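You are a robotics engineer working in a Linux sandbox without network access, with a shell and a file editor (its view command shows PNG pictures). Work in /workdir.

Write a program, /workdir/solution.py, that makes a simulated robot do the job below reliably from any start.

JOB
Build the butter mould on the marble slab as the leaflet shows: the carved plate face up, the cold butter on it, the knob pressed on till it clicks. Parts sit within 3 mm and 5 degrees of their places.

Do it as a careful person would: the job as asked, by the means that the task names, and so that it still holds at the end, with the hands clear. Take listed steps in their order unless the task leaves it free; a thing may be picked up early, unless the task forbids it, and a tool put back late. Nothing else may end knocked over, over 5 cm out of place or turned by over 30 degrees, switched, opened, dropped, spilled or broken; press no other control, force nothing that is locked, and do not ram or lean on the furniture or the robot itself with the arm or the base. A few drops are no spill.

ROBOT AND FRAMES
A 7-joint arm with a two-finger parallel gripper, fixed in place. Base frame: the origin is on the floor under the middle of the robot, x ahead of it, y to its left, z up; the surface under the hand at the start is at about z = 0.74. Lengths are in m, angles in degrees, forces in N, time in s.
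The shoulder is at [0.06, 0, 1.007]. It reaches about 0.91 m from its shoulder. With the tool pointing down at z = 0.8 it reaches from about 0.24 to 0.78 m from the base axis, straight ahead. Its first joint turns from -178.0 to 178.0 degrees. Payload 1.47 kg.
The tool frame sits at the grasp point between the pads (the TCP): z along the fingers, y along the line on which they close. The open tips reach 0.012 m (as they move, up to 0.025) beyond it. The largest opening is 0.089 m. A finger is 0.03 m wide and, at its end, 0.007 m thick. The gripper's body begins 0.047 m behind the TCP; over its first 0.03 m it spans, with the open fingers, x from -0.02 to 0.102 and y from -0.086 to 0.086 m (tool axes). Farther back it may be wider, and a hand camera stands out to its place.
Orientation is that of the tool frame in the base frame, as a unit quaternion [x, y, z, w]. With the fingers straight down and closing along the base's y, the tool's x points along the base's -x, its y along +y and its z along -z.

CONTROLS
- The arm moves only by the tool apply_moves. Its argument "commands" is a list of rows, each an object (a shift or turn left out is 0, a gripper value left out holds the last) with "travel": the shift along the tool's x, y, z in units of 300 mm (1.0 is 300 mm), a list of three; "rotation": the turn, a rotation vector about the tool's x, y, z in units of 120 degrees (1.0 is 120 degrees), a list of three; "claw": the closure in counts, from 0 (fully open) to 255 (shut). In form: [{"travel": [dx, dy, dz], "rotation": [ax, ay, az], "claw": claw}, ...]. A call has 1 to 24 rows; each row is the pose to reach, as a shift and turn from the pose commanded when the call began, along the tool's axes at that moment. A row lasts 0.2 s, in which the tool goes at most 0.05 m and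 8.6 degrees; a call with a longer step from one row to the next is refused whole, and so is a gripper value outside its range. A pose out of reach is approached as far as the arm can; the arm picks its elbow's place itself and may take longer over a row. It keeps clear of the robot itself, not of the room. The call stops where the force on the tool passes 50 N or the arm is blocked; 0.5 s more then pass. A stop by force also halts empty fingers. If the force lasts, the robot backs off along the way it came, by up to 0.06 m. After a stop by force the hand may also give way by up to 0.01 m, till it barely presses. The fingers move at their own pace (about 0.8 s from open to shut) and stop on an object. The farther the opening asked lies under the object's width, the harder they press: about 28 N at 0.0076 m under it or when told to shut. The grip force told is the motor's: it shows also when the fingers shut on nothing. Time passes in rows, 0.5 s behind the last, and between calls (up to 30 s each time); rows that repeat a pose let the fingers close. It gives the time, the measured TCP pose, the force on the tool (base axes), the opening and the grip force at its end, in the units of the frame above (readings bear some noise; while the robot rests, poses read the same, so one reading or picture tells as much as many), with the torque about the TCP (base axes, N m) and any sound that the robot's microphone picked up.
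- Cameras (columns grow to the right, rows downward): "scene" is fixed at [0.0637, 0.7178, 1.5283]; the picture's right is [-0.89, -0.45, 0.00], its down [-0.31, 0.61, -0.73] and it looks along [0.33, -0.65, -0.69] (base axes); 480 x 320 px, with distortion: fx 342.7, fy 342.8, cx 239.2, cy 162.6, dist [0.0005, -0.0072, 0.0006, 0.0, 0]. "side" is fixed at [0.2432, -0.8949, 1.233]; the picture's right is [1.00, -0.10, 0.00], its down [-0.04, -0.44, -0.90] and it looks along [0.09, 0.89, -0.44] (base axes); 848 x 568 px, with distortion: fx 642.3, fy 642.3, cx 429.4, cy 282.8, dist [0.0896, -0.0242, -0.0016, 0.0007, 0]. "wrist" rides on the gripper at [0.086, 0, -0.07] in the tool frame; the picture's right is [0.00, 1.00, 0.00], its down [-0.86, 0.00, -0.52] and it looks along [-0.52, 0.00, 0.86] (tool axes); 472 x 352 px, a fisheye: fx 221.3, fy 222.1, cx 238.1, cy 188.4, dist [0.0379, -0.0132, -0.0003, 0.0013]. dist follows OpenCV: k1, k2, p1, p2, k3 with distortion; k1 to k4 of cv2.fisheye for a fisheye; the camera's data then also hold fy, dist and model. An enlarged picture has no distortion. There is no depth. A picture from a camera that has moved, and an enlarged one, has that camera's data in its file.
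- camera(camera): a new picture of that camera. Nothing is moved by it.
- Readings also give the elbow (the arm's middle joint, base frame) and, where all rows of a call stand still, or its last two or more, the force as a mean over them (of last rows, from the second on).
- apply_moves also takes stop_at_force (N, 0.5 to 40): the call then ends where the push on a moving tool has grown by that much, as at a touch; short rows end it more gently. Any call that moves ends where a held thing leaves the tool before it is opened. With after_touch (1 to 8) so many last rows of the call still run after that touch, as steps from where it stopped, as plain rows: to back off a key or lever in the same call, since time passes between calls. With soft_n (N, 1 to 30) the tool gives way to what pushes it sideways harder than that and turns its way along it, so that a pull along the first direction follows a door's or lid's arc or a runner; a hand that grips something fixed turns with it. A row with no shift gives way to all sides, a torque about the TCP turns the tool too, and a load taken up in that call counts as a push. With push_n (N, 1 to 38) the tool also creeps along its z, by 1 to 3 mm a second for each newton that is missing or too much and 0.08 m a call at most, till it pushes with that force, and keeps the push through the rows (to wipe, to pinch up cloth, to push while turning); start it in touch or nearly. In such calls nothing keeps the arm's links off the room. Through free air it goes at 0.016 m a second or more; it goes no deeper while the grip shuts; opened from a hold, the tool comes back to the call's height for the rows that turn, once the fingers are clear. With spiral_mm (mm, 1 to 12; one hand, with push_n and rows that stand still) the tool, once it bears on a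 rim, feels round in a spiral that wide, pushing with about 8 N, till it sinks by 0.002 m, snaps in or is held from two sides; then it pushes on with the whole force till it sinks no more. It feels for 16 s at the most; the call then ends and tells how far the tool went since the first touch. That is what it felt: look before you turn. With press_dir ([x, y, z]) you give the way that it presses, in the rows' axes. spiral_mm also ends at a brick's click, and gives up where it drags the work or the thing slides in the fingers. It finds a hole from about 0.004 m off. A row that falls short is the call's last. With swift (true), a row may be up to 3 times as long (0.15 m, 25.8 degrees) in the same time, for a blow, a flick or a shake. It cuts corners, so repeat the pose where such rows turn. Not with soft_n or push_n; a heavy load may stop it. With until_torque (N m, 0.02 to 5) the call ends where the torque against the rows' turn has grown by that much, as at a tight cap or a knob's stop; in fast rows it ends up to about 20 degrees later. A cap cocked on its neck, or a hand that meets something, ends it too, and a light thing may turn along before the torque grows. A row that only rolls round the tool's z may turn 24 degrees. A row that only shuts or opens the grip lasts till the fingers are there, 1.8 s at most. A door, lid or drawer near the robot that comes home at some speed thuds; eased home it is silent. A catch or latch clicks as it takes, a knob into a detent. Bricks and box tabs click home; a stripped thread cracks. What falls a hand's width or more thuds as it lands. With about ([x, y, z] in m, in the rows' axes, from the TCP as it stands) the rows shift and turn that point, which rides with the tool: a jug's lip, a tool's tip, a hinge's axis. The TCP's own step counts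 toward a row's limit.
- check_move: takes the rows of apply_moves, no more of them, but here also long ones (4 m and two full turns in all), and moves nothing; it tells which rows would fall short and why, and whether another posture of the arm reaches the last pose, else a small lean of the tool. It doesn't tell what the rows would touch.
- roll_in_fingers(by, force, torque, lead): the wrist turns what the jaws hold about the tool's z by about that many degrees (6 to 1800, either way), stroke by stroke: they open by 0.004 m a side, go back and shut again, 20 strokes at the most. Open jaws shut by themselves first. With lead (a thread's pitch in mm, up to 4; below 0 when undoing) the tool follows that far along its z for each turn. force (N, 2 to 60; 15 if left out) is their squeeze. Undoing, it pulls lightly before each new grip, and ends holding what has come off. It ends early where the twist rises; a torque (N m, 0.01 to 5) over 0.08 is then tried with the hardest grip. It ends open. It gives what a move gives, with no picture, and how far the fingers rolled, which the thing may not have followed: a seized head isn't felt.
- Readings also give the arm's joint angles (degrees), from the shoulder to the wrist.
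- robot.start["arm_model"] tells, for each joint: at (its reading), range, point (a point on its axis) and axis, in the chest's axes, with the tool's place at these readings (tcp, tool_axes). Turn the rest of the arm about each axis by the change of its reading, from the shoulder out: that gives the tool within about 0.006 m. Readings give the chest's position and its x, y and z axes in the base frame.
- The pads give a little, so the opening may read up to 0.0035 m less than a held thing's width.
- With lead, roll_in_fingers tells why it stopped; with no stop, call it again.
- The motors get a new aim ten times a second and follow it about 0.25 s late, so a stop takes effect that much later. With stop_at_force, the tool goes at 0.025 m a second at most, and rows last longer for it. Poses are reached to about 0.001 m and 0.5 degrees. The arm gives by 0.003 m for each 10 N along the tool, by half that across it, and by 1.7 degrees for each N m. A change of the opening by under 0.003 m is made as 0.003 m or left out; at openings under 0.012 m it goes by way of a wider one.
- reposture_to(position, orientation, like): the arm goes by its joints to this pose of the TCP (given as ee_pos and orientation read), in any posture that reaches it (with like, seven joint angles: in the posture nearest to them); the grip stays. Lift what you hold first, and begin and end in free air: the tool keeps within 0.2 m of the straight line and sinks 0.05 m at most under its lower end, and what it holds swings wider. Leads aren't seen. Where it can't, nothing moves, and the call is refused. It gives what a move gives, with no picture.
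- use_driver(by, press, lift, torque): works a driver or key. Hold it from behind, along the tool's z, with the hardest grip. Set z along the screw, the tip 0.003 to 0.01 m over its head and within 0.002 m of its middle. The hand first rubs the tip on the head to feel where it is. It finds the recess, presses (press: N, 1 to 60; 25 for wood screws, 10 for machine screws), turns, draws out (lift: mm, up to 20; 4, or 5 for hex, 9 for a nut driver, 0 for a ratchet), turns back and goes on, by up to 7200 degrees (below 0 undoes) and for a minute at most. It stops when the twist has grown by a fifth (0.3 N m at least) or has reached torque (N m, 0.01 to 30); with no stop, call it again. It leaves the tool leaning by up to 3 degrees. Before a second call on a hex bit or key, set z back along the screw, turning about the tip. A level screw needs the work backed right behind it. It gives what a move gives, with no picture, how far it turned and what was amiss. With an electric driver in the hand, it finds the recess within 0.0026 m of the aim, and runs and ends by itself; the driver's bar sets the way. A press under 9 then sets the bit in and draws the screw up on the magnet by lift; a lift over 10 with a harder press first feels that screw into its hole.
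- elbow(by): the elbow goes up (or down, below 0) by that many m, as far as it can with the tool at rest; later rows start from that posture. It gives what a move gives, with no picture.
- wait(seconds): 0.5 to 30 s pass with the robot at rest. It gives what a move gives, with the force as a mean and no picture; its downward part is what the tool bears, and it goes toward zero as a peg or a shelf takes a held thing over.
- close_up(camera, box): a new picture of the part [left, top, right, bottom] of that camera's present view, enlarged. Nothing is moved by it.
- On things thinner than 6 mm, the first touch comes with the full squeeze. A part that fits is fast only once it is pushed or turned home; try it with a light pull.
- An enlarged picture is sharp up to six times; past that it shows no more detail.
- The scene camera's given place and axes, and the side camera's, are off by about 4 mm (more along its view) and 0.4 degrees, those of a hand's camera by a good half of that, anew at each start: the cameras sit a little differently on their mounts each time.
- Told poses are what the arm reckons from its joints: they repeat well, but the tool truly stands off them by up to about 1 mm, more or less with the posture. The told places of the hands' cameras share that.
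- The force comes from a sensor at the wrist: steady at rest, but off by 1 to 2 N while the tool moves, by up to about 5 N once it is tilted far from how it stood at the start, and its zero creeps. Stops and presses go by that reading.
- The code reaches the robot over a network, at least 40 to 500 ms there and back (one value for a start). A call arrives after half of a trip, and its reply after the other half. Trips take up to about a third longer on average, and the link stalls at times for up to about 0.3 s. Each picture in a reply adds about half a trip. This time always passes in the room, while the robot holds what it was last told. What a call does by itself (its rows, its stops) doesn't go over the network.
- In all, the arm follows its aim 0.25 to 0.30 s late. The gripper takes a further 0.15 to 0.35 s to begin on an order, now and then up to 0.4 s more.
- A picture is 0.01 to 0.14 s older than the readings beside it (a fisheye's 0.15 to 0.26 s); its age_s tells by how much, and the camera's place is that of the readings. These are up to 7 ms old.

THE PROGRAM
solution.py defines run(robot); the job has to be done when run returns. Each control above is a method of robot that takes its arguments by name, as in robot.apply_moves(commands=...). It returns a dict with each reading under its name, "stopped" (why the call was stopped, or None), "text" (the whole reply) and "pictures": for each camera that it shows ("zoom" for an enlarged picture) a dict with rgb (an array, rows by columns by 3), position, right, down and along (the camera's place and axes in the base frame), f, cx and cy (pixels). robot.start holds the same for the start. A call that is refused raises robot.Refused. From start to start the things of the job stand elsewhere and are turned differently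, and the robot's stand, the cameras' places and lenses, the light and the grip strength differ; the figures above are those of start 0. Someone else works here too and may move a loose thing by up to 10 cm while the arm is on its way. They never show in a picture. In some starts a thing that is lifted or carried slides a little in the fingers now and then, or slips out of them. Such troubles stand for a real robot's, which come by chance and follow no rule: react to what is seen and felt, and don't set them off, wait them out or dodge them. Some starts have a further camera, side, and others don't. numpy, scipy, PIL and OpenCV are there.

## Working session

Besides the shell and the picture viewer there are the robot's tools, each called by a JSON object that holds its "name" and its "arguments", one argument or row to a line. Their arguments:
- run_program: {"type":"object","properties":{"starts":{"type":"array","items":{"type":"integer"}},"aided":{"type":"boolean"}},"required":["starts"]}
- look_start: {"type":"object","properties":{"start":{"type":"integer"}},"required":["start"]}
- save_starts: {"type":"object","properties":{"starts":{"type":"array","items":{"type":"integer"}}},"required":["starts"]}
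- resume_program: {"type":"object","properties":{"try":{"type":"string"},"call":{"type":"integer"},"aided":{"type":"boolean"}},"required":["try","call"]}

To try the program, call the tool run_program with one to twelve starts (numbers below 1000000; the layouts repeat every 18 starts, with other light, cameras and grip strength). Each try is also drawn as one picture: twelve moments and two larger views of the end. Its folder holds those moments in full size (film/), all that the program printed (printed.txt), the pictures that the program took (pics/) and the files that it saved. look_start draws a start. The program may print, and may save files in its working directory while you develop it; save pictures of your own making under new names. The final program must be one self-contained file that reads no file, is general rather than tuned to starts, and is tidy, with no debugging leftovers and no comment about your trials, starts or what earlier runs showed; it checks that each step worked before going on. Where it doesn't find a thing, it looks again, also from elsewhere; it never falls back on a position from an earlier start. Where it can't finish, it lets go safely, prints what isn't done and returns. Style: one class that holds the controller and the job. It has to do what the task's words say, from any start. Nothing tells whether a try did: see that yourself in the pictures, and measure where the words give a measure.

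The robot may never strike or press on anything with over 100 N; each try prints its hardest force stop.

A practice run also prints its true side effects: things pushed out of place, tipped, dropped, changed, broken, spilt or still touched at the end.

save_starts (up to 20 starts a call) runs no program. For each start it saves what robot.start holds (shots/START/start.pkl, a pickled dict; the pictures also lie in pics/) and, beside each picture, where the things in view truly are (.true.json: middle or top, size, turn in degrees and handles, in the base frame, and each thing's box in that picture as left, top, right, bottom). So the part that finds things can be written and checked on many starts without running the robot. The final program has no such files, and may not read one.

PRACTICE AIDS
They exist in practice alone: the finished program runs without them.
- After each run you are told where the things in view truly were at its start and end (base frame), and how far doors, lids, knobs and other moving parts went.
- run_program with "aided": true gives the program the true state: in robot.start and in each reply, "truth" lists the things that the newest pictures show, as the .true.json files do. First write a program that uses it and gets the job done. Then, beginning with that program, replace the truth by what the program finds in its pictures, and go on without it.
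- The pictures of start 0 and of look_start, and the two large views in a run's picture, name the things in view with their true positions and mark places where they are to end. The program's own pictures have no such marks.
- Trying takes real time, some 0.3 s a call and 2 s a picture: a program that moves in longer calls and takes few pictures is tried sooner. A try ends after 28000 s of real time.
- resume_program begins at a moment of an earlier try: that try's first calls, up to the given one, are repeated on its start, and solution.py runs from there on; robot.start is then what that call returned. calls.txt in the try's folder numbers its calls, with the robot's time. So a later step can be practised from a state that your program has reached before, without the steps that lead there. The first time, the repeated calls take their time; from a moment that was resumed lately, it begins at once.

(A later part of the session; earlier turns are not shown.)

```bash
cd /workdir && cat src/g_job.py
```

```text
    # ------------------------------------------------------------------ taking and setting down

    def settle(self, part):
        """Rests a part's pose on the counter where it is nearly so, and flat if nothing props it."""
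        def rested(pose):
            return self.raised(pose, TABLE_Z - self.corners(self.thing(part.kind, pose))[..., 2].min())

        axis = np.abs(part.pose[2, :3]).argmax()
        if np.abs(rested(part.pose) - part.pose).max() < 4 * MM and abs(part.pose[2, axis]) > np.cos(12 * DEG):
            flat = rested(self.turned(part, np.cross(np.eye(3)[axis], part.pose[2, :3]) * np.sign(part.pose[2, axis])))
            skin = self.skin(self.models[part.kind].bulk, 5 * MM)
            free = all(self.clearance(pose, skin, self.obstacles(part)) > 2 * MM for pose in (part.pose, flat))
            part.pose = flat if free else rested(part.pose)

    def refit(self, part):
        """Corrects the pose of a loose part from a close view, and gives how far it was off."""
        views, others = [self.look_at(part)], [other for other in self.obstacles(part) if other.kind != "tile"]
        self.settle(part)
        fitted = self.best_fit(part.kind, [part.pose], views, self.spread(part), others, 8 * MM)
        self.log("refit", part.kind, fitted.support, self.mmdeg(np.linalg.inv(part.pose) @ fitted.pose))  #DBG
        if fitted.support < 0.6:
            self.lose(part)
        moved = np.abs(self.corners(fitted) - self.corners(part)).max()
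        part.pose = fitted.pose
        return moved

    def lose(self, part):
        """Breaks a step off because a loose part is not as it was seen."""
        self.things = self.obstacles(part, self.mould)
        self.missing.append(part)
        raise InterruptedError(f"the {part.kind} is not where it was")

    def take(self, hold):
        """Closes the fingers on a loose part and lifts it a little."""
        part, self.clicked = hold.part, False
        self.grip(hold.opening)
        hover = self.raised(part.pose @ hold.before, 0.01)
        if not self.travel(self.raised(hover, max(0, TABLE_Z + TALLEST + 0.03 - hover[2, 3]))):
            raise InterruptedError(f"the way to the {part.kind} is not free")
        for _ in range(3):
            moved = self.refit(part)
            if moved > 5 * MM and self.hold(part, hold.grasp, hold.width, 0).opening != hold.opening:
                raise InterruptedError(f"the {part.kind} has moved")
            near = np.linalg.norm((part.pose @ hold.before - self.tool)[:3, 3]) < 4 * MM
            if not self.glide(part.pose @ hold.before, stop_at_force=4):
                self.lose(part)
            if near and moved < 3 * MM:
                break
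        if not self.glide(part.pose @ hold.grasp, 0.004, stop_at_force=4):
            self.lose(part)
        self.grip(hold.width + 2.5 * MM)
        self.grip(hold.width - hold.squeeze)
        self.log("grip", self.opening / MM, self.reply["finger_force"])  #DBG
        off = self.between(self.tool, part.pose @ hold.grasp) * (1, 0, 1, 0, 1, 0)
        meant = self.pose(off[:3], off[3:]) @ np.linalg.inv(hold.grasp)
        self.held = SimpleNamespace(kind=part.kind, width=hold.width, pose=meant)
        if not (abs(self.opening - hold.width + MM) < 3.5 * MM
                and self.sight_held([self.look()], np.outer(SHIFTS, self.tool[:3, 0]), ())
                and np.linalg.norm((self.held.pose - meant)[:3, 3]) < 8 * MM):
            self.held = None
            self.grip(hold.opening)
            self.lose(part)
        self.things = self.obstacles(part, self.mould)
        height = 0.015 + ENTRY[part.kind] * MM * self.on_slab(part)
        if not self.glide(self.raised(self.commanded(), height), 0.005, stop_at_force=15):
            self.lose(self.let_go())

    def sight_held(self, views, shifts=np.outer(SLIDES, -UP), swings=SWINGS):
        """Corrects the pose of the held part, which may have shifted and swung; False if it is not seen."""
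        kind, in_hand = self.held.kind, self.held.pose
        axes, reach = np.abs(in_hand[:3, :3].T), 5 * MM
        spread = np.r_[axes @ (5, 2, 5), axes @ (0.5, 5, 0.8)]
        if kind == "butter":
            kind = "squeezed butter"
            self.models[kind] = self.build_model("butter", axes[:, 1] * ((self.held.width - self.opening) / MM + 0.7))
        elif kind == "knob":
            spread[3:] = 3, 3, 0.1
        elif kind == "staple":  # seen end on, a tilt and a shift along its length look much the same
            spread, reach = np.r_[axes @ (0.4, 1.5, 3), axes @ (0.5, 1.5, 0.8)], 2 * MM

        def fit(*turns):
            poses = [self.tool @ self.pose(pivot, (0, turn * DEG, 0)) @ self.pose(-pivot) @ in_hand for turn in turns]
            guesses = [self.pose(shift * MM) @ pose for pose in poses for shift in shifts]
            guesses = [guess for guess in guesses if self.gap(pads, [self.thing(kind, guess)]) <= 0]
            return self.best_fit(kind, guesses or poses, views, spread, [self.mould], reach)

        pivot = (self.tip_depth(self.opening) - 7 * MM) * UP
        pads = self.apply(self.tool, pivot + self.skin([((-15, 0, -20), (15, 0, 7))], 5) * MM)
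        fitted = fit(0)
        for swing in swings:
            if fitted.support < 0.8 - swing / 200:
                swung = fit(swing, -swing)
                fitted = swung if swung.support > fitted.support + 0.04 + swing / 200 else fitted
        self.log("held", fitted.support, self.mmdeg(np.linalg.inv(self.tool @ in_hand) @ fitted.pose))  #DBG
        if fitted.support > 0.5:
            self.held.pose = np.linalg.inv(self.tool) @ fitted.pose
        return fitted.support > 0.5

    def let_go(self):
        """Opens the fingers a little, draws them back and gives the part as it was left."""
        held, self.held = self.held, None
        part = self.thing(held.kind, self.tool @ held.pose)
        self.things.append(part)
        self.grip(held.width + 8 * MM)
        self.draw_back(self.depth(held.kind, np.linalg.inv(held.pose)) + 0.02)
        return part

    def put_down(self, pose):
        """Sets the held part down on the counter, by sight and then by touch."""
        def tool(height):
            return self.raised(pose, height) @ np.linalg.inv(self.held.pose)

        if not self.travel(tool(PART_ROOM)):
            raise InterruptedError("the way to a free place is blocked")
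        self.sight_held([self.look(), self.look_at(self.thing(self.held.kind, self.tool @ self.held.pose))])
        hand = self.apply(tool(0), np.vstack(self.hand_points(self.opening)))
        if self.glide(tool(0.007), 0.005, stop_at_force=4):
            self.glide(tool(max(-4 * MM, TABLE_Z + 0.5 * MM - hand[:, 2].min())), 0.0015, stop_at_force=2)
        self.log("put down", self.mmdeg(np.linalg.inv(pose) @ self.tool @ self.held.pose), self.reply["contact_force"])  #DBG
        part = self.let_go()
        part.pose = pose
        self.refit(part)

    def set_aside(self):
        """Gets rid of the held part on the free counter, or else right under the hand."""
        self.lift(0.03, 0.006)
        self.sight_held([self.look()])
        part, grasp = self.thing(self.held.kind, self.tool @ self.held.pose), np.linalg.inv(self.held.pose)
        face = max(FACES, key=lambda face: self.pose(turn=np.multiply(face, DEG))[2, :3] @ part.pose[2, :3])
        place = self.free_place(part, SimpleNamespace(grasp=grasp, width=self.held.width, face=face))
        if place is not None and self.route(self.raised(place, PART_ROOM) @ grasp) is not None:
            return self.put_down(place)
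        self.glide(self.raised(self.tool, TABLE_Z - self.tool[2, 3]), 0.005, stop_at_force=3)
        self.lose(self.let_go())

    def shove(self, part, shift, start):
        """Pushes a part along the counter with the shut fingers; it has to be found anew."""
        self.grip(0.0)
        if not self.travel(self.raised(start, TALLEST + 0.02)):
            raise InterruptedError(f"the way to the {part.kind} is not free")
        if self.glide(start, 0.005, stop_at_force=4):
            self.glide(self.pose(shift) @ start, 0.005, stop_at_force=8)
            part.pose = self.pose((self.tool - start)[:3, 3]) @ part.pose
            self.glide(self.pose(-0.08 * shift) @ self.commanded())
        self.lift(TALLEST)
        self.lose(part)

    # ------------------------------------------------------------------ seating

    def sight_mould(self, views, others, mates=()):
        """Corrects the pose of the mould and the seats of some kinds of its parts from close views."""
        fitted = self.best_fit("mould", [self.mould.pose], views, (3, 3, 1, 0.15, 0.15, 1), others, 4 * MM)
        self.log("mould", fitted.support, self.mmdeg(np.linalg.inv(self.mould.pose) @ fitted.pose))  #DBG
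        if fitted.support < 0.45:
            raise InterruptedError("the mould is not as it was")
        self.mould.pose = fitted.pose
        for member in self.built:
            if member.kind in mates:
                fitted = self.fit_member(member, views, others, (0.7, 0.7, 0.2, 0.3, 0.1, 0.4), 1.5 * MM)
                if fitted.support > 0.45:
                    member.seat = np.linalg.inv(self.mould.pose) @ fitted.pose
        self.build_mould()

    def fit_member(self, member, views, others, spread, reach):
        others = others + [thing for thing, part in zip(self.members(), self.built) if part is not member]
        return self.fit(member.kind, self.mould.pose @ member.seat, views, spread, others, reach)

    def sight(self, slot):
        """Measures the held part and the mould in the same views."""
        part = self.thing(slot.kind, self.tool @ self.held.pose)
        views = [self.look(), self.look_at(part, self.thing(slot.kind, self.goal(slot)))]
        if not self.sight_held(views):
            raise InterruptedError(f"the {slot.kind} is not seen in the fingers")
        part.pose = self.tool @ self.held.pose
        self.sight_mould(views, [part, *self.things], MATES.get(slot.kind, ()))

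    def seating(self, slot, *offset):
        """The tool pose that has the held part at an offset (mm) from its seat."""
        return self.goal(slot) @ self.pose(np.multiply(offset, MM)) @ np.linalg.inv(self.held.pose)

    def lowest(self, slot):
        """How far over its seat (mm) the held part is when the fingers near the mould."""
        fingers = self.hand_points(self.opening + 4 * MM)[0]
        return next(height for height in np.arange(-2.5, 100, 0.5)
                    if self.gap(self.apply(self.seating(slot, 0, 0, height), fingers), [self.mould]) > 1.2 * MM)

    def lower(self, slot, aside, force):
        """Lowers the held part till it bears or the fingers near the mould; gives its misfit."""
        self.glide(self.seating(slot, *aside, self.lowest(slot)), 0.004, stop_at_force=force)
        self.log("lowered", self.lowest(slot), *self.misfit(self.tool @ self.held.pose, slot), self.reply["contact_force"])  #DBG
        return self.misfit(self.tool @ self.held.pose, slot)

    def insert(self, slot):
        """Brings the held part into its seat, far enough to be let go."""
        kind = slot.kind
        if not self.travel(self.seating(slot, 0, 16 * (kind == "side"), ENTRY[kind] + PART_ROOM / MM)):
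            raise InterruptedError("the way to the mould is not free")
        self.sight(slot)
        if kind != "butter":
            self.grip(self.held.width - FIRM_GRIP * MM)
        lag = np.zeros(2)  # how far beside its aim the arm sets the part down, in mm
        for attempt in range(9):
            aside = self.trials[attempt, :2] * 0.22 * attempt if ENTRY[kind] else -lag
            enough = max(RELEASE[kind], min(self.lowest(slot), ENTRY[kind] - 5.5, 20)) + 1.5
            self.glide(self.seating(slot, *aside, ENTRY[kind] + 4), 0.005, stop_at_force=6)
            off, height = self.lower(slot, aside, 3)
            if enough < height < ENTRY[kind] - 1:
                off, height = self.lower(slot, aside, 7)
            if height > enough:
                self.sight(slot)
                off, height = self.misfit(self.tool @ self.held.pose, slot)
            else:
                lag += 0.6 * self.between(self.goal(slot), self.tool @ self.held.pose)[:2] / MM
            if height <= enough and (ENTRY[kind] or off < 0.6 * LEEWAY[kind] + 0.04 * attempt):
                return
        self.lift((ENTRY[kind] + 10 - height) * MM, 0.005)
        raise InterruptedError(f"the {kind} does not go in")

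    def inspect(self, part, slot):
        """Measures a part that was let go in a slot against the mould."""
        goal = self.goal(slot)
        views = [self.look(), self.look_at(self.thing(part.kind, goal))]
        self.sight_mould(views, self.things)
        goal = self.goal(slot)
        spread = (2, 2, 2, 1, 1.5, 1.5) if ENTRY[part.kind] else (2, 2, 0.3, 0.2, 0.2, 1.5)
        guesses = [self.raised(goal, height * MM) for height in range(0, 1 + min(ENTRY[part.kind], 20), 5)]
        fitted = self.best_fit(part.kind, guesses, views, spread, self.obstacles(part), 4 * MM)
        self.log("inspect", part.kind, fitted.support, self.mmdeg(np.linalg.inv(goal) @ fitted.pose))  #DBG
        if fitted.support < 0.55:
            self.lose(part)
        part.pose = fitted.pose

    def press_knob(self, tool):
        """Presses on the knob's top till it clicks: briefly, for butter yields to a long push."""
        self.glide(self.raised(tool, 3 * MM), 0.004, stop_at_force=2)
        for depth in PRESS_DEPTHS:
            if not self.clicked:
                self.glide(self.raised(self.commanded(), -8 * MM), 0.001, stop_at_force=1.5)
                start = self.commanded()
                self.follow([self.raised(start, -depth * MM), self.raised(start, 2 * MM)])
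                self.log("pressed", depth, self.clicked)  #DBG
        if not self.clicked:
            raise RuntimeError("the knob did not click")

    def push_home(self, part, slot):
        """Presses a part that has entered its seat down with the shut fingers."""
        height = self.misfit(part.pose, slot)[1]
        top = self.goal(slot) @ self.pose((0.025 * (part.kind == "block"), 0, (SIZE[part.kind][2] + height) * MM))
        self.grip(0.0)
        place = top[:3, 3] + self.tip_depth(0.0) * UP
        tools = [self.hand_pose(place, self.yaw(top) + turn) for turn in self.turns("knob")]
        tool = min(tools, key=lambda tool: self.awkwardness(self.raised(tool, 0.005), 0.0, self.obstacles(part)))
        if not self.travel(self.raised(tool, 0.015)):
            raise InterruptedError("the way to the mould is not free")
        if part.kind == "knob":
            self.press_knob(tool)
        else:
            self.glide(self.raised(tool, -(height + 3) * MM), 0.003, stop_at_force=6)
        self.log("pushed")  #DBG
        self.lift(0.03, 0.008)
        self.grip(0.05)
        self.inspect(part, slot)

    def adopt(self, part):
        """Counts a loose part as built in if it sits in a slot, after pushing it home if need be."""
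        kind = part.kind
        slot = min(self.slots(kind), key=lambda slot: self.misfit(part.pose, slot)[0])
        off, height = self.misfit(part.pose, slot)
        entered = self.lean(part.pose) < 8 * DEG and off < LEEWAY[kind] + 1.5 and height < ENTRY[kind] - 1
        if entered and (not self.clicked if kind == "knob" else height > 2.0):
            self.push_home(part, slot)
            off, height = self.misfit(part.pose, slot)
        if kind == "knob":
            if not (entered and self.clicked):
                return False
            part.pose = self.goal(slot)
        elif self.lean(part.pose) > 3 * DEG or off > LEEWAY[kind] or abs(height) > 2.0:
            return False
        self.things = self.obstacles(part, self.mould)
        self.built.append(SimpleNamespace(kind=kind, slot=slot, seat=np.linalg.inv(self.mould.pose) @ part.pose))
        self.failures = []
        self.build_mould()
        self.log("BUILT", kind, off, height, self.clicked)  #DBG
        return True

    # ------------------------------------------------------------------ the job

    def on_slab(self, part):
        local = self.apply(np.linalg.inv(self.mould.pose), self.corners(part))
        return (np.abs(local[..., :2]) < self.models["slab"].size[:2] / 2).all(-1).any()

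    def rearrange(self, parts):
        """Lays one of some parts on the free counter, nearer to upright, or one that hems them in, or shoves one."""
        near = [thing for thing in self.things if thing.kind in ORDER and all(thing is not part for part in parts)]
        gaps = [self.clearance(thing.pose, self.skin(self.models[thing.kind].bulk, 0.01), parts) for thing in near]
        for part in parts + [near[index] for index in np.argsort(gaps) if gaps[index] < 0.07]:
            plan = self.plan_move(part)
            if plan is not None:
                self.log("MOVE", part.kind, plan.cost, self.mmdeg(plan.hold.grasp), plan.hold.opening, plan.place[2, :3], plan.place[:2, 3] / MM)  #DBG
                self.take(plan.hold)
                return self.put_down(plan.place)
        for part in parts:
            plan = self.plan_shove(part)
            if plan is not None:
                self.log("SHOVE", part.kind, plan[0] / MM, self.polar(plan[1]))  #DBG
                return self.shove(part, *plan)
        raise RuntimeError(f"the {parts[0].kind} can't be taken where it lies")

    def advance(self, kind):
        """Takes the next step towards building in a part of a kind."""
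        parts = [thing for thing in self.things if thing.kind == kind]
        if any(self.adopt(part) for part in parts):
            return
        strewn = [thing for thing in self.things if thing.kind in ORDER and self.on_slab(thing)]
        if len(strewn) > 1 or strewn and strewn[0].kind != kind:
            return self.rearrange(sorted(strewn, key=lambda thing: -self.corners(thing)[..., 2].max()))
        plans = [plan for plan in map(self.plan, strewn or parts) if plan is not None]
        if not plans:
            return self.rearrange(strewn or parts)
        plan = min(plans, key=lambda plan: plan.cost)
        self.log("PLAN", kind, plan.cost, self.mmdeg(plan.hold.grasp), plan.hold.opening, plan.slot.number, plan.slot.turn / DEG)  #DBG
        halfway = (plan.hold.part.pose + self.mould.pose)[:3, 3] / 2
        if not self.failures:
            self.review_things(self.circle(halfway, (90 * np.sign(self.polar(self.tool)[3]),), 0.36), ORDER)
        if self.missing:
            raise InterruptedError(f"the {self.missing[0].kind} has moved")
        self.take(plan.hold)
        self.insert(plan.slot)
        self.inspect(self.let_go(), plan.slot)

    def check(self):
        """Looks at the mould from all sides and tells whether all its parts are in their places."""
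        self.review_mould(self.circle(self.apply(self.mould.pose, 0.06 * UP), ALL_ROUND, 0.28, self.mould))
        return not self.missing

    def recover(self):
        """Frees the hand, looks round where a step broke off, and finds what is missing."""
        spot = np.r_[(self.middle(self.missing[-1]) if self.missing else self.tool[:3, 3])[:2], TABLE_Z + 0.03]
        if self.held is not None:
            self.set_aside()
        if self.reply["finger_force"] > 1.0:
            self.grip(self.opening + 8 * MM)
        if self.tool[2, 3] < TABLE_Z + 0.2:
            self.draw_back(0.04)
        self.grip(self.opening + 0.015)
        views = self.circle(spot, ALL_ROUND, 0.3)
        self.review_things(views, (*ORDER, "rest"))
        if np.linalg.norm(spot - self.mould.pose[:3, 3]) < 0.28:
            self.check()
        while self.missing:
            lost = max(self.missing, key=lambda thing: np.prod(SIZE[thing.kind]))
            self.search(lost, views, spot)
            self.missing = [thing for thing in self.missing if thing is not lost]

    def build(self):
        """Builds the mould part by part, and makes good whatever breaks a step off."""
        upset = False
        for _ in range(80):
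            try:
                if upset or self.missing:
                    self.recover()
                upset = False
                if len(self.built) < len(ORDER):
                    self.advance(ORDER[len(self.built)])
                elif self.check():
                    return
            except (InterruptedError, self.robot.Refused) as reason:
                print(f"Looking again: {reason}.")
                self.log("INTERRUPTED", reason)  #DBG
                self.failures.append(self.target)
                upset = True
        raise RuntimeError("too many steps failed")

    def run(self):
        try:
            self.survey()
            self.build()
            print("The butter mould is built.")
        except (RuntimeError, self.robot.Refused) as reason:
            print(f"Not done: {', '.join(ORDER[len(self.built):]) or 'the last check'} ({reason}).")
            with contextlib.suppress(InterruptedError, self.robot.Refused):
                if self.held is not None:
                    self.set_aside()
            self.lift(0.08)


def run(robot):
    ButterMould(robot).run()
```

```bash
cd /workdir && cat src/d_arm.py
```

```text
    # ------------------------------------------------------------------ the arm

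    def read(self, reply):
        """Keeps the readings of a reply and tells whether its call ran to the end."""
        self.reply, self.opening = reply, reply["width"]
        self.tool = self.pose(reply["ee_pos"], Rotation.from_quat(reply["orientation"]).as_rotvec())
        self.clicked |= any(sound in str(reply.get("heard")) for sound in ("snap", "click"))
        if self.held is not None and (reply["finger_force"] < 1.0 or self.opening < self.held.width - 5 * MM):
            self.missing.append(self.thing(self.held.kind, self.tool @ self.held.pose))
            self.held = None
            raise InterruptedError(f"the {self.missing[-1].kind} slipped out of the fingers")
        return reply["stopped"] is None

    def commanded(self):
        """The pose that is commanded now. The joints stick, so the readings scatter about it."""
        step = self.between(self.aim, self.tool)
        if np.linalg.norm(step[:3]) > 2.5 * MM or np.linalg.norm(step[3:]) > 1.2 * DEG:
            return self.tool
        return self.aim @ self.pose(0.4 * step[:3], 0.4 * step[3:])

    def follow(self, poses, **options):
        """Takes the tool through poses that lie a row apart; False if it was stopped."""
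        poses = [*poses, poses[-1]]
        for first in range(0, len(poses), 20):
            start, batch = self.commanded(), poses[first:first + 20]
            steps = [self.between(start, pose) for pose in batch]
            rows = [{"travel": (step[:3] / 0.3).tolist(), "rotation": (step[3:] / (120 * DEG)).tolist()}
                    for step in steps]
            self.aim = batch[-1]
            if not self.read(self.robot.apply_moves(commands=rows, **options)):
                self.log("stopped", self.reply["stopped"][:50], self.reply["ee_pos"], self.reply["contact_force"])  #DBG
                self.aim = self.tool
                return False
        return True

    def glide(self, target, pace=0.015, **options):
        """Moves the tool in a straight line, by pace (m) a row."""
        start = self.commanded()
        step = self.between(start, target)
        count = 1 + int(max(np.linalg.norm(step[:3]) / pace, np.linalg.norm(step[3:]) / (5 * DEG)))
        return self.follow([start @ self.pose(step[:3] * k / count, step[3:] * k / count)
                            for k in range(1, count + 1)], **options)

    def lift(self, height, pace=0.015):
        return self.glide(self.raised(self.commanded(), height), pace)

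    def draw_back(self, distance):
        return self.glide(self.commanded() @ self.pose(-distance * UP), 0.008)

    def grip(self, opening):
        claw = int(round(255 * np.clip(1 - opening / FULL_OPENING, 0, 1)))
        self.read(self.robot.apply_moves(commands=[{"claw": claw}] * 2))

    def polar(self, tool):
        """A tool pose as radius, azimuth, height, heading against the azimuth, and lean."""
        x, y = tool[:2, 3] - self.shoulder[:2]
        azimuth, heading = np.arctan2(y, x), self.yaw(tool) + np.pi
        lean = self.between(self.hand_pose(tool[:3, 3], heading), tool)[3:]
        return np.r_[np.hypot(x, y), azimuth, tool[2, 3], self.wrapped(heading - azimuth), lean]

    def from_polar(self, polar):
        radius, azimuth, height, heading = polar[:4]
        x, y = self.shoulder[:2] + radius * np.array([np.cos(azimuth), np.sin(azimuth)])
        return self.hand_pose((x, y, height), azimuth + heading) @ self.pose(turn=polar[4:])

    def posture(self, tool):
        """The joint angles (degrees) that reach a tool pose with the elbow on top, or None."""
        arm = self.robot.start["arm_model"]
        home = self.pose(arm["tcp"])
        home[:3, :3] = np.transpose(arm["tool_axes"])
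        _, azimuth, _, heading = self.polar(tool)[:4] / DEG
        angles, free = np.array([azimuth, 10, 0, 110, 0, 60, -heading]), [0, 1, 3, 4, 5, 6]
        for _ in range(30):
            chain, axes, points = self.pose(self.chest), [], []
            for axis, point, turn in zip(np.array(arm["axis"]), arm["point"], (angles - arm["at"]) * DEG):
                axes.append(chain[:3, :3] @ axis)
                points.append(self.apply(chain, point))
                chain = chain @ self.pose(point, axis * turn) @ self.pose(np.negative(point))
            reached = chain @ home
            error = self.between(reached, tool).reshape(2, 3) @ reached[:3, :3].T * [[1], [0.2]]
            if np.linalg.norm(error) < 0.5 * MM:
                low, high = np.transpose(arm["range"])
                plain_wrist = angles[5] > 12 and abs(angles[4]) < 80
                return angles if plain_wrist and ((angles > low + 5) & (angles < high - 5)).all() else None
            jacobian = np.hstack([np.cross(axes, reached[:3, 3] - points), 0.2 * np.array(axes)])[free].T
            step = jacobian.T @ np.linalg.solve(jacobian @ jacobian.T + 1e-4 * np.eye(6), error.ravel()) / DEG
            angles[free] += step * min(1, 20 / np.abs(step).max())
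        return None

    def reachable(self, tool):
        """Whether the arm reaches a tool pose with something to spare."""
        polar = self.polar(tool)
        polar[0] += 0.008 if polar[0] > 0.4 else -0.008
        return polar[0] > 0.17 and self.posture(self.from_polar(polar)) is not None

    # ------------------------------------------------------------------ ways through the air

    def obstacles(self, *but):
        return [thing for thing in [self.mould, *self.things]
                if thing is not None and not any(thing is other for other in but)]

    def clearance(self, tool, points, things):
        """The gap between points in the tool frame and things; a wall may rise behind the counter."""
        points = self.apply(tool, points)
        far = points[np.linalg.norm(points[:, :2] - self.shoulder[:2], axis=1) > WALL_DISTANCE]
        return self.gap(points, things) if self.on_counter(far).all() else 0.0

    @staticmethod
    def cells(points):
        return np.clip(np.asarray(points)[..., :2] / CELL + CELLS / 2, 0, CELLS - 1).astype(np.int32)

    def relief(self, things):
        """A map of how high things stand over the counter, by row y and column x."""
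        heights = np.ones((CELLS, CELLS), np.float32)
        cv2.circle(heights, self.cells(self.shoulder).tolist(), int(WALL_DISTANCE / CELL), 0, -1)
        cv2.fillConvexPoly(heights, self.cells(self.counter), 0)
        boxes = [box for thing in things for box in self.corners(thing)]
        for box in sorted(boxes, key=lambda box: box[:, 2].max()):
            cv2.fillConvexPoly(heights, cv2.convexHull(self.cells(box)), box[:, 2].max() - TABLE_Z)
        return heights

    @staticmethod
    def lengths(way, lever=0.1):
        """The distance along polar poses; a turn counts as the way of a point on a lever."""
        step = np.diff(way, axis=0)
        shift = np.linalg.norm([step[:, 0], way[1:, 0] * step[:, 1], step[:, 2]], axis=0)
        turn = np.abs(step[:, 1] + step[:, 3]) + np.linalg.norm(step[:, 4:], axis=1)
        return np.r_[0, np.cumsum(np.maximum(shift, lever * turn) + 1e-9)]

    def ways(self, *stops):
        """Costs and polar poses of bent ways by some polar poses, each as low as things allow."""
        start, goal = stops[0], stops[-1]
        heights = cv2.dilate(self.relief(self.obstacles()), cv2.getStructuringElement(cv2.MORPH_ELLIPSE, (7, 7)))
        fingers, body = self.hand_points(self.opening)
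        points = np.vstack([fingers[::3], body[::2]])
        room = np.full(len(points), HAND_ROOM)
        if self.held is None:
            heights = np.maximum(heights, TALLEST)
        else:
            load = self.apply(self.held.pose, self.skin(self.models[self.held.kind].bulk, 15 * MM))
            points, room = np.vstack([points, load]), np.r_[room, np.full(len(load), PART_ROOM)]
        marks = self.lengths(np.array(stops))
        span = marks[-1]
        share = np.linspace(0, 1, 12 + int(span / 0.012))[:, None]
        line = np.hstack([np.interp(share * span, marks, column) for column in np.transpose(stops)])
        bow, wave = np.sin(np.pi * share), np.sin(2 * np.pi * share)
        upright = self.hand_pose((0, 0, 0), 0)
        leaning = np.array([self.apply(upright @ self.pose(turn=polar[4:]), points) for polar in line])
        flat, needed = leaning[..., 0] + 1j * leaning[..., 1], TABLE_Z + room - leaning[..., 2]
        for number, bend in enumerate(self.trials[:40 if self.held is None else 160]):
            way, size = line.copy(), min(0.4 * span + 0.02, 0.2) * (0.4, 1.0)[number % 2]
            way[:, :2] += (bend[:2] * bow + 0.4 * bend[2:4] * wave) * (size, 2 * size)
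            way[:, 3:4] += bend[4] * bow * (goal[3] - start[3]) / 3
            places = complex(*self.shoulder[:2]) + way[:, :1] * np.exp(1j * way[:, 1:2])
            cells = self.cells((places + flat * np.exp(1j * (way[:, 1:2] + way[:, 3:4])))[..., None].view(float))
            least = np.maximum((heights[cells[..., 1], cells[..., 0]] + needed).max(1), min(start[2], goal[2]))
            least[[0, -1]] = np.maximum(least[[0, -1]], (start[2], goal[2]))
            way[:, 2] = 0
            marks = self.lengths(way)
            way[:, 2] = (least - 1.5 * np.maximum(np.abs(marks - marks[:, None]) - 0.015, 0)).max(1)
            toll = 1 + ((way[:, 2] + leaning[..., 2].min(1) - TABLE_Z) / 0.03) ** 2
            if self.held is not None:
                toll += 8 * ~self.on_counter(places.view(float), 0.07)
            if way[:, 0].min() > 0.17:
                yield np.diff(marks) @ toll[1:], way

    def route(self, target):
        """Tool poses, a row apart, that lead over and round all things to a target, or None.

        Where the arm can't follow a direct way, the hand is drawn in and set upright in between.
        """
        start, goal = self.polar(self.commanded()), self.polar(target)
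        pace = 0.04 if self.held is None else 0.02
        upright = [np.r_[np.clip(polar[0], 0.3, 0.6), polar[1:4], 0, 0, 0] for polar in (start, goal)]
        for _, way in itertools.chain.from_iterable(sorted(self.ways(start, *stops, goal), key=lambda way: way[0])[:40]
                                                    for stops in ([], upright)):
            if all(self.posture(self.from_polar(polar)) is not None for polar in [*way[::4], way[-1]]):
                poses = []
                for leg in (np.array([start, way[0]]), way, np.array([way[-1], goal])):
                    marks = self.lengths(leg, pace / (7 * DEG))
                    poses += [self.from_polar([np.interp(mark, marks, column) for column in leg.T])
                              for mark in np.linspace(0, marks[-1], 2 + int(marks[-1] / pace))[1:]]
                return poses
        return None

    def travel(self, target):
        """Takes the tool to a pose by a free way; False if there is none or it was stopped."""
        self.target, poses = target, self.route(target)
        if poses is None:
            self.log("no route", target[:3, 3])  #DBG
            return False
        if not self.follow(poses):
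            return False
        if abs(self.reply["joint angles"][2]) > 40:
            self.read(self.robot.elbow(by=0.2))
            self.log("elbow", self.reply["joint angles"], self.reply["stopped"])  #DBG
        return np.linalg.norm(self.tool[:3, 3] - target[:3, 3]) < 0.015

    def take_posture(self, target):
        """Rises well over all things and goes by the joints to a high pose, elbow on top."""
        polar = self.polar(self.tool)
        polar[[0, 2]] = min(polar[0], 0.55), max(polar[2], SURVEY_Z - 0.07)
        self.glide(self.from_polar(polar), 0.04)
        self.read(self.robot.reposture_to(
            position=target[:3, 3].tolist(), like=self.posture(target).tolist(),
            orientation=Rotation.from_matrix(target[:3, :3]).as_quat().tolist()))

    # ------------------------------------------------------------------ looking

    def hand_view(self, picture):
        """A view of the hand camera, whose place is reckoned from the tool's so that the two agree."""
        colours = self.swatches(picture)
        green = (np.abs(self.tints(colours) - self.tints(self.counter_colour)) < 0.08).all(1)
        if green.mean() > 0.15 and "dist" in picture:
            self.counter_colour = np.median(colours[green], axis=0)
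        return self.make_view({**picture, "position": self.apply(self.tool, self.mount[:3, 3])}, self.counter_colour)

    def look(self):
        return self.hand_view(self.robot.camera(camera="wrist")["pictures"]["wrist"])

    def look_at(self, *things):
        """An enlarged view of things, or the whole view where they fill it."""
        points = np.vstack([self.apply(thing.pose, self.models[thing.kind].points) for thing in things])
        camera = self.tool @ self.mount @ self.mount_fix
        pixels = self.pixels(self.lens, self.apply(np.linalg.inv(camera), points))
        size = self.lens["rgb"].shape[1::-1]
        low, high = np.clip(pixels.min(0) - 14, 0, size), np.clip(pixels.max(0) + 14, 0, size)
        if (high - low).max() > 0.65 * size[0] or (high - low).min() < 24:
            return self.look()
        box = [int(value) for value in (*low, *high)]
        return self.hand_view(self.robot.close_up(camera="wrist", box=box)["pictures"]["zoom"])

    def viewpoint(self, point, distance, heading):
        """The tool pose, fingers down, from which the camera looks at a point."""
        tool = self.hand_pose((0, 0, 0), heading)
        tool[:3, 3] = point - self.apply(tool @ self.mount, (0, 0, distance))
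        return tool

    def sweep(self, skew):
        """Views of the counter from two arcs high above it."""
        grid = self.grid(self.shoulder - 0.6, self.shoulder + 0.6, 0.02, 0.0).reshape(-1, 3)
        near = grid[self.on_counter(grid) & (np.linalg.norm((grid - self.shoulder)[:, :2], axis=1) < 0.6)]
        x, y, _ = near.mean(0) - self.shoulder
        spots = [(0.57, angle) for angle in range(-57, 58, 19)] + [(0.32, angle) for angle in range(56, -57, -28)]
        views = []
        for radius, angle in spots:
            camera = self.from_polar([radius, np.arctan2(y, x) + (angle + skew) * DEG, SURVEY_Z,
                                      (90 - 3 * skew) * DEG, 0, 12 * DEG, 0])
            tool = camera @ self.pose(-self.mount[:3, 3])
            if not views:
                self.take_posture(tool)
            elif not self.travel(tool):
                continue
            views.append(self.look())
        return views

    def circle(self, point, headings, distance, subject=None):
        """Views of a point from several sides, enlarged on a subject if one is given."""
        azimuth, views = self.polar(self.pose(point))[1], []
        hand = np.vstack(self.hand_points(self.opening))
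        for heading in headings if self.polar(self.tool)[3] > 0 else headings[::-1]:
            for farther, inward in sorted(itertools.product((0, 0.05, 0.1), (0, 0.04, 0.08, 0.12, 0.17, -0.05)),
                                          key=lambda change: np.abs(change).sum()):
                polar = self.polar(self.viewpoint(point, distance + farther, azimuth + heading * DEG))
                tool = self.from_polar(polar - (inward, 0, 0, 0, 0, 0, 0))
                if self.reachable(tool) and self.clearance(tool, hand, self.obstacles()) > 0.03 and self.travel(tool):
                    views.append(self.look() if subject is None else self.look_at(subject))
                    break
        return views

    def calibrate(self, views):
        """Finds how the camera truly sits on its mount, from views all round the slab."""
        close = self.circle(self.apply(self.mould.pose, (0, 0, SIZE["slab"][2] * MM)), ALL_ROUND, 0.27, self.mould)
        for some, reach in ((views, 5 * MM), (views + close, 4 * MM), (views + close, 2 * MM), (views + close, 2 * MM)):
            level = self.pose((*self.mould.pose[:2, 3], TABLE_Z), (0, 0, self.yaw(self.mould.pose)))
            self.mould.pose = self.fit("mould", level, some, (10, 10, 0.3, 0.1, 0.1, 3), self.things,
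                                       reach, fit_mount=True).pose
        self.log("calibrated", len(close), self.mmdeg(self.mount_fix), self.mmdeg(self.mould.pose))  #DBG

    def survey(self):
        """Finds the slab and all loose things; looks again from elsewhere while parts are missing."""
        self.counter = self.find_counter([self.make_view(picture, self.greenest(picture))
                                          for picture in self.robot.start["pictures"].values()])
        views = []
        for skew in (0, 9, -9):
            views += self.sweep(skew)
            self.counter = self.find_counter(views)
            corners = self.counter.min(0), self.counter.max(0)
            if self.mould is None:
                large = self.detect({"slab": 1, "leaflet": 1}, views, *corners)
                slabs = [thing for thing in large if thing.kind == "slab"]
                if not slabs:
                    continue
                self.things = [thing for thing in large if thing.kind == "leaflet"]
                self.build_mould()
                self.mould = self.thing("mould", slabs[0].pose)
                self.calibrate(views)
            leaflets = [thing for thing in self.things if thing.kind == "leaflet"]
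            self.things = leaflets + self.detect(LOOSE, views, *corners, [self.mould, *leaflets])
            self.log("survey", *[f"{t.kind}:{t.rating:.2f}@{t.pose[0, 3]:.3f},{t.pose[1, 3]:.3f}" for t in self.things])  #DBG
            self.missing = [self.thing(kind, self.mould.pose) for kind in LOOSE if kind in ORDER
                            for _ in range(LOOSE[kind] - sum(thing.kind == kind for thing in self.things))]
            if not self.missing and all(thing.rating > SURE_RATING for thing in self.things if thing.kind in ORDER):
                return
        if self.mould is None:
            raise RuntimeError("the slab was not found")
```

```bash
cd /workdir && grep -n -E "INTERRUPTED|PLAN|MOVE|no route|stopped|located|BUILT|SHOVE" runs/041_start132/log.txt
```

```text
4:  34 PLAN plate 0.508 [0.00 0.00 25.12 180.00 0.00 0.00] 0.068 0 0
21:  53 stopped stopped in row 3: the force on the tool changed by [0.5145, -0.0038, 0.7886] [0.0, 0.1, 0.1]
25:  57 BUILT plate 0.626 -0.2 False
26:  57 PLAN butter 0.0779 [-0.00 -0.00 43.52 0.00 180.00 0.00] 0.065 0 180
42:  76 stopped stopped in row 3: the force on the tool changed by [0.5149, -0.0045, 0.8197] [0.5, 0.0, -0.1]
46:  80 BUILT butter 0.783 -0.112 False
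47:  80 PLAN side 0.0383 [-0.00 -0.00 72.19 0.00 180.00 0.00] 0.036 0 0
62: 100 stopped stopped in row 4: the force on the tool changed by [0.4795, -0.0046, 0.8536] [0.2, 0.0, -1.3]
67: 105 BUILT side 0.707 -0.462 False
68: 105 PLAN side 0.22 [-0.00 -0.00 72.19 0.00 180.00 0.00] 0.036 1 0
86: 130 BUILT side 0.642 -0.381 False
87: 130 PLAN end 0.0369 [0.00 0.00 72.12 180.00 0.00 0.00] 0.032 1 180
104: 154 BUILT end 0.361 0.683 False
105: 154 PLAN end 0.106 [-0.00 -0.00 72.12 0.00 180.00 0.00] 0.032 0 0
121: 179 BUILT end 0.452 1.53 False
122: 179 PLAN staple 0.0694 [0.00 0.00 37.12 180.00 0.00 0.00] 0.032 0 180
131: 193 INTERRUPTED the staple slipped out of the fingers
143: 219 located staple 0.886 455 [373.21 -216.24 747.07] [0.00 -1.00 -0.01]
144: 219 PLAN staple 0.431 [-0.00 -0.00 37.12 0.00 180.00 0.00] 0.032 1 0
149: 231 INTERRUPTED the staple slipped out of the fingers
165: 261 located staple 0.903 416 [594.79 -234.62 752.38] [-0.00 -0.00 -1.00]
166: 261 MOVE staple 42.6 [1.26 24.70 20.50 87.75 -23.51 -23.51] 0.027 [1.00 0.00 0.00] [403.75 -199.27]
172: 278 stopped stopped in row 8: the force on the tool changed by [0.3927, -0.2299, 0.7856] [-0.4, -0.1, 0.5]
175: 281 MOVE staple 43.9 [-2.83 0.00 -6.92 46.59 0.00 173.87] 0.032 [-1.00 0.00 0.00] [556.25 -234.27]
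181: 300 stopped stopped in row 8: the force on the tool changed by [0.5596, -0.2281, 0.7874] [-0.2, 0.1, 0.9]
184: 303 MOVE staple 7.36 [7.93 0.00 32.58 -0.00 -120.00 -0.00] 0.032 [0.00 0.00 1.00] [410.00 244.90]
191: 322 stopped stopped in row 3: the force on the tool changed by [0.4013, 0.2495, 0.7777] [-0.1, 0.2, -0.5]
194: 325 PLAN staple 1.1 [-3.50 -0.00 38.96 0.00 172.00 0.00] 0.032 1 0
206: 348 BUILT staple 0.531 0.114 False
207: 348 MOVE staple 6.58 [-6.83 0.00 32.33 0.00 150.00 0.00] 0.032 [0.00 0.00 1.00] [550.00 -245.10]
209: 352 INTERRUPTED the way to the staple is not free
229: 378 MOVE staple 7.37 [-7.93 0.00 32.58 155.88 0.00 90.00] 0.032 [0.00 0.00 1.00] [550.00 -245.10]
230: 382 INTERRUPTED row 1 steps farther than a row can; nothing moved
239: 397 MOVE staple 7.58 [-6.83 0.00 32.33 0.00 150.00 0.00] 0.032 [0.00 0.00 1.00] [550.00 -245.10]
241: 400 INTERRUPTED the way to the staple is not free
250: 414 MOVE staple 8.37 [-7.93 0.00 32.58 155.88 0.00 90.00] 0.032 [0.00 0.00 1.00] [550.00 -245.10]
258: 432 stopped stopped in row 4: the force on the tool changed by [0.554, -0.2373, 0.7767] [0.3, 0.2, 0.2]
261: 435 PLAN staple 0.131 [-0.00 -0.00 37.12 0.00 180.00 0.00] 0.032 0 0
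273: 459 BUILT staple 0.703 0.4 False
274: 459 PLAN block 0.101 [-0.00 -0.00 36.62 0.00 180.00 0.00] 0.068 0 0
281: 469 INTERRUPTED the block is not where it was
305: 507 located block 0.957 578 [333.48 9.69 751.81] [-0.00 0.01 1.00]
306: 507 PLAN block 0.0731 [0.00 0.00 36.62 180.00 0.00 0.00] 0.068 0 0
318: 530 BUILT block 0.822 0.262 False
319: 530 PLAN knob 0.451 [0.00 -0.00 29.75 46.59 -173.87 -0.00] 0.052 0 300
330: 553 stopped stopped in row 5: the force on the tool changed by [0.5139, -0.0061, 0.8728] [0.2, 0.6, 0.4]
335: 562 stopped stopped in row 5: the force on the tool changed by [0.5144, -0.0064, 0.9014] [-0.1, 0.8, 0.8]
340: 567 BUILT knob 0.7 0.105 True
```

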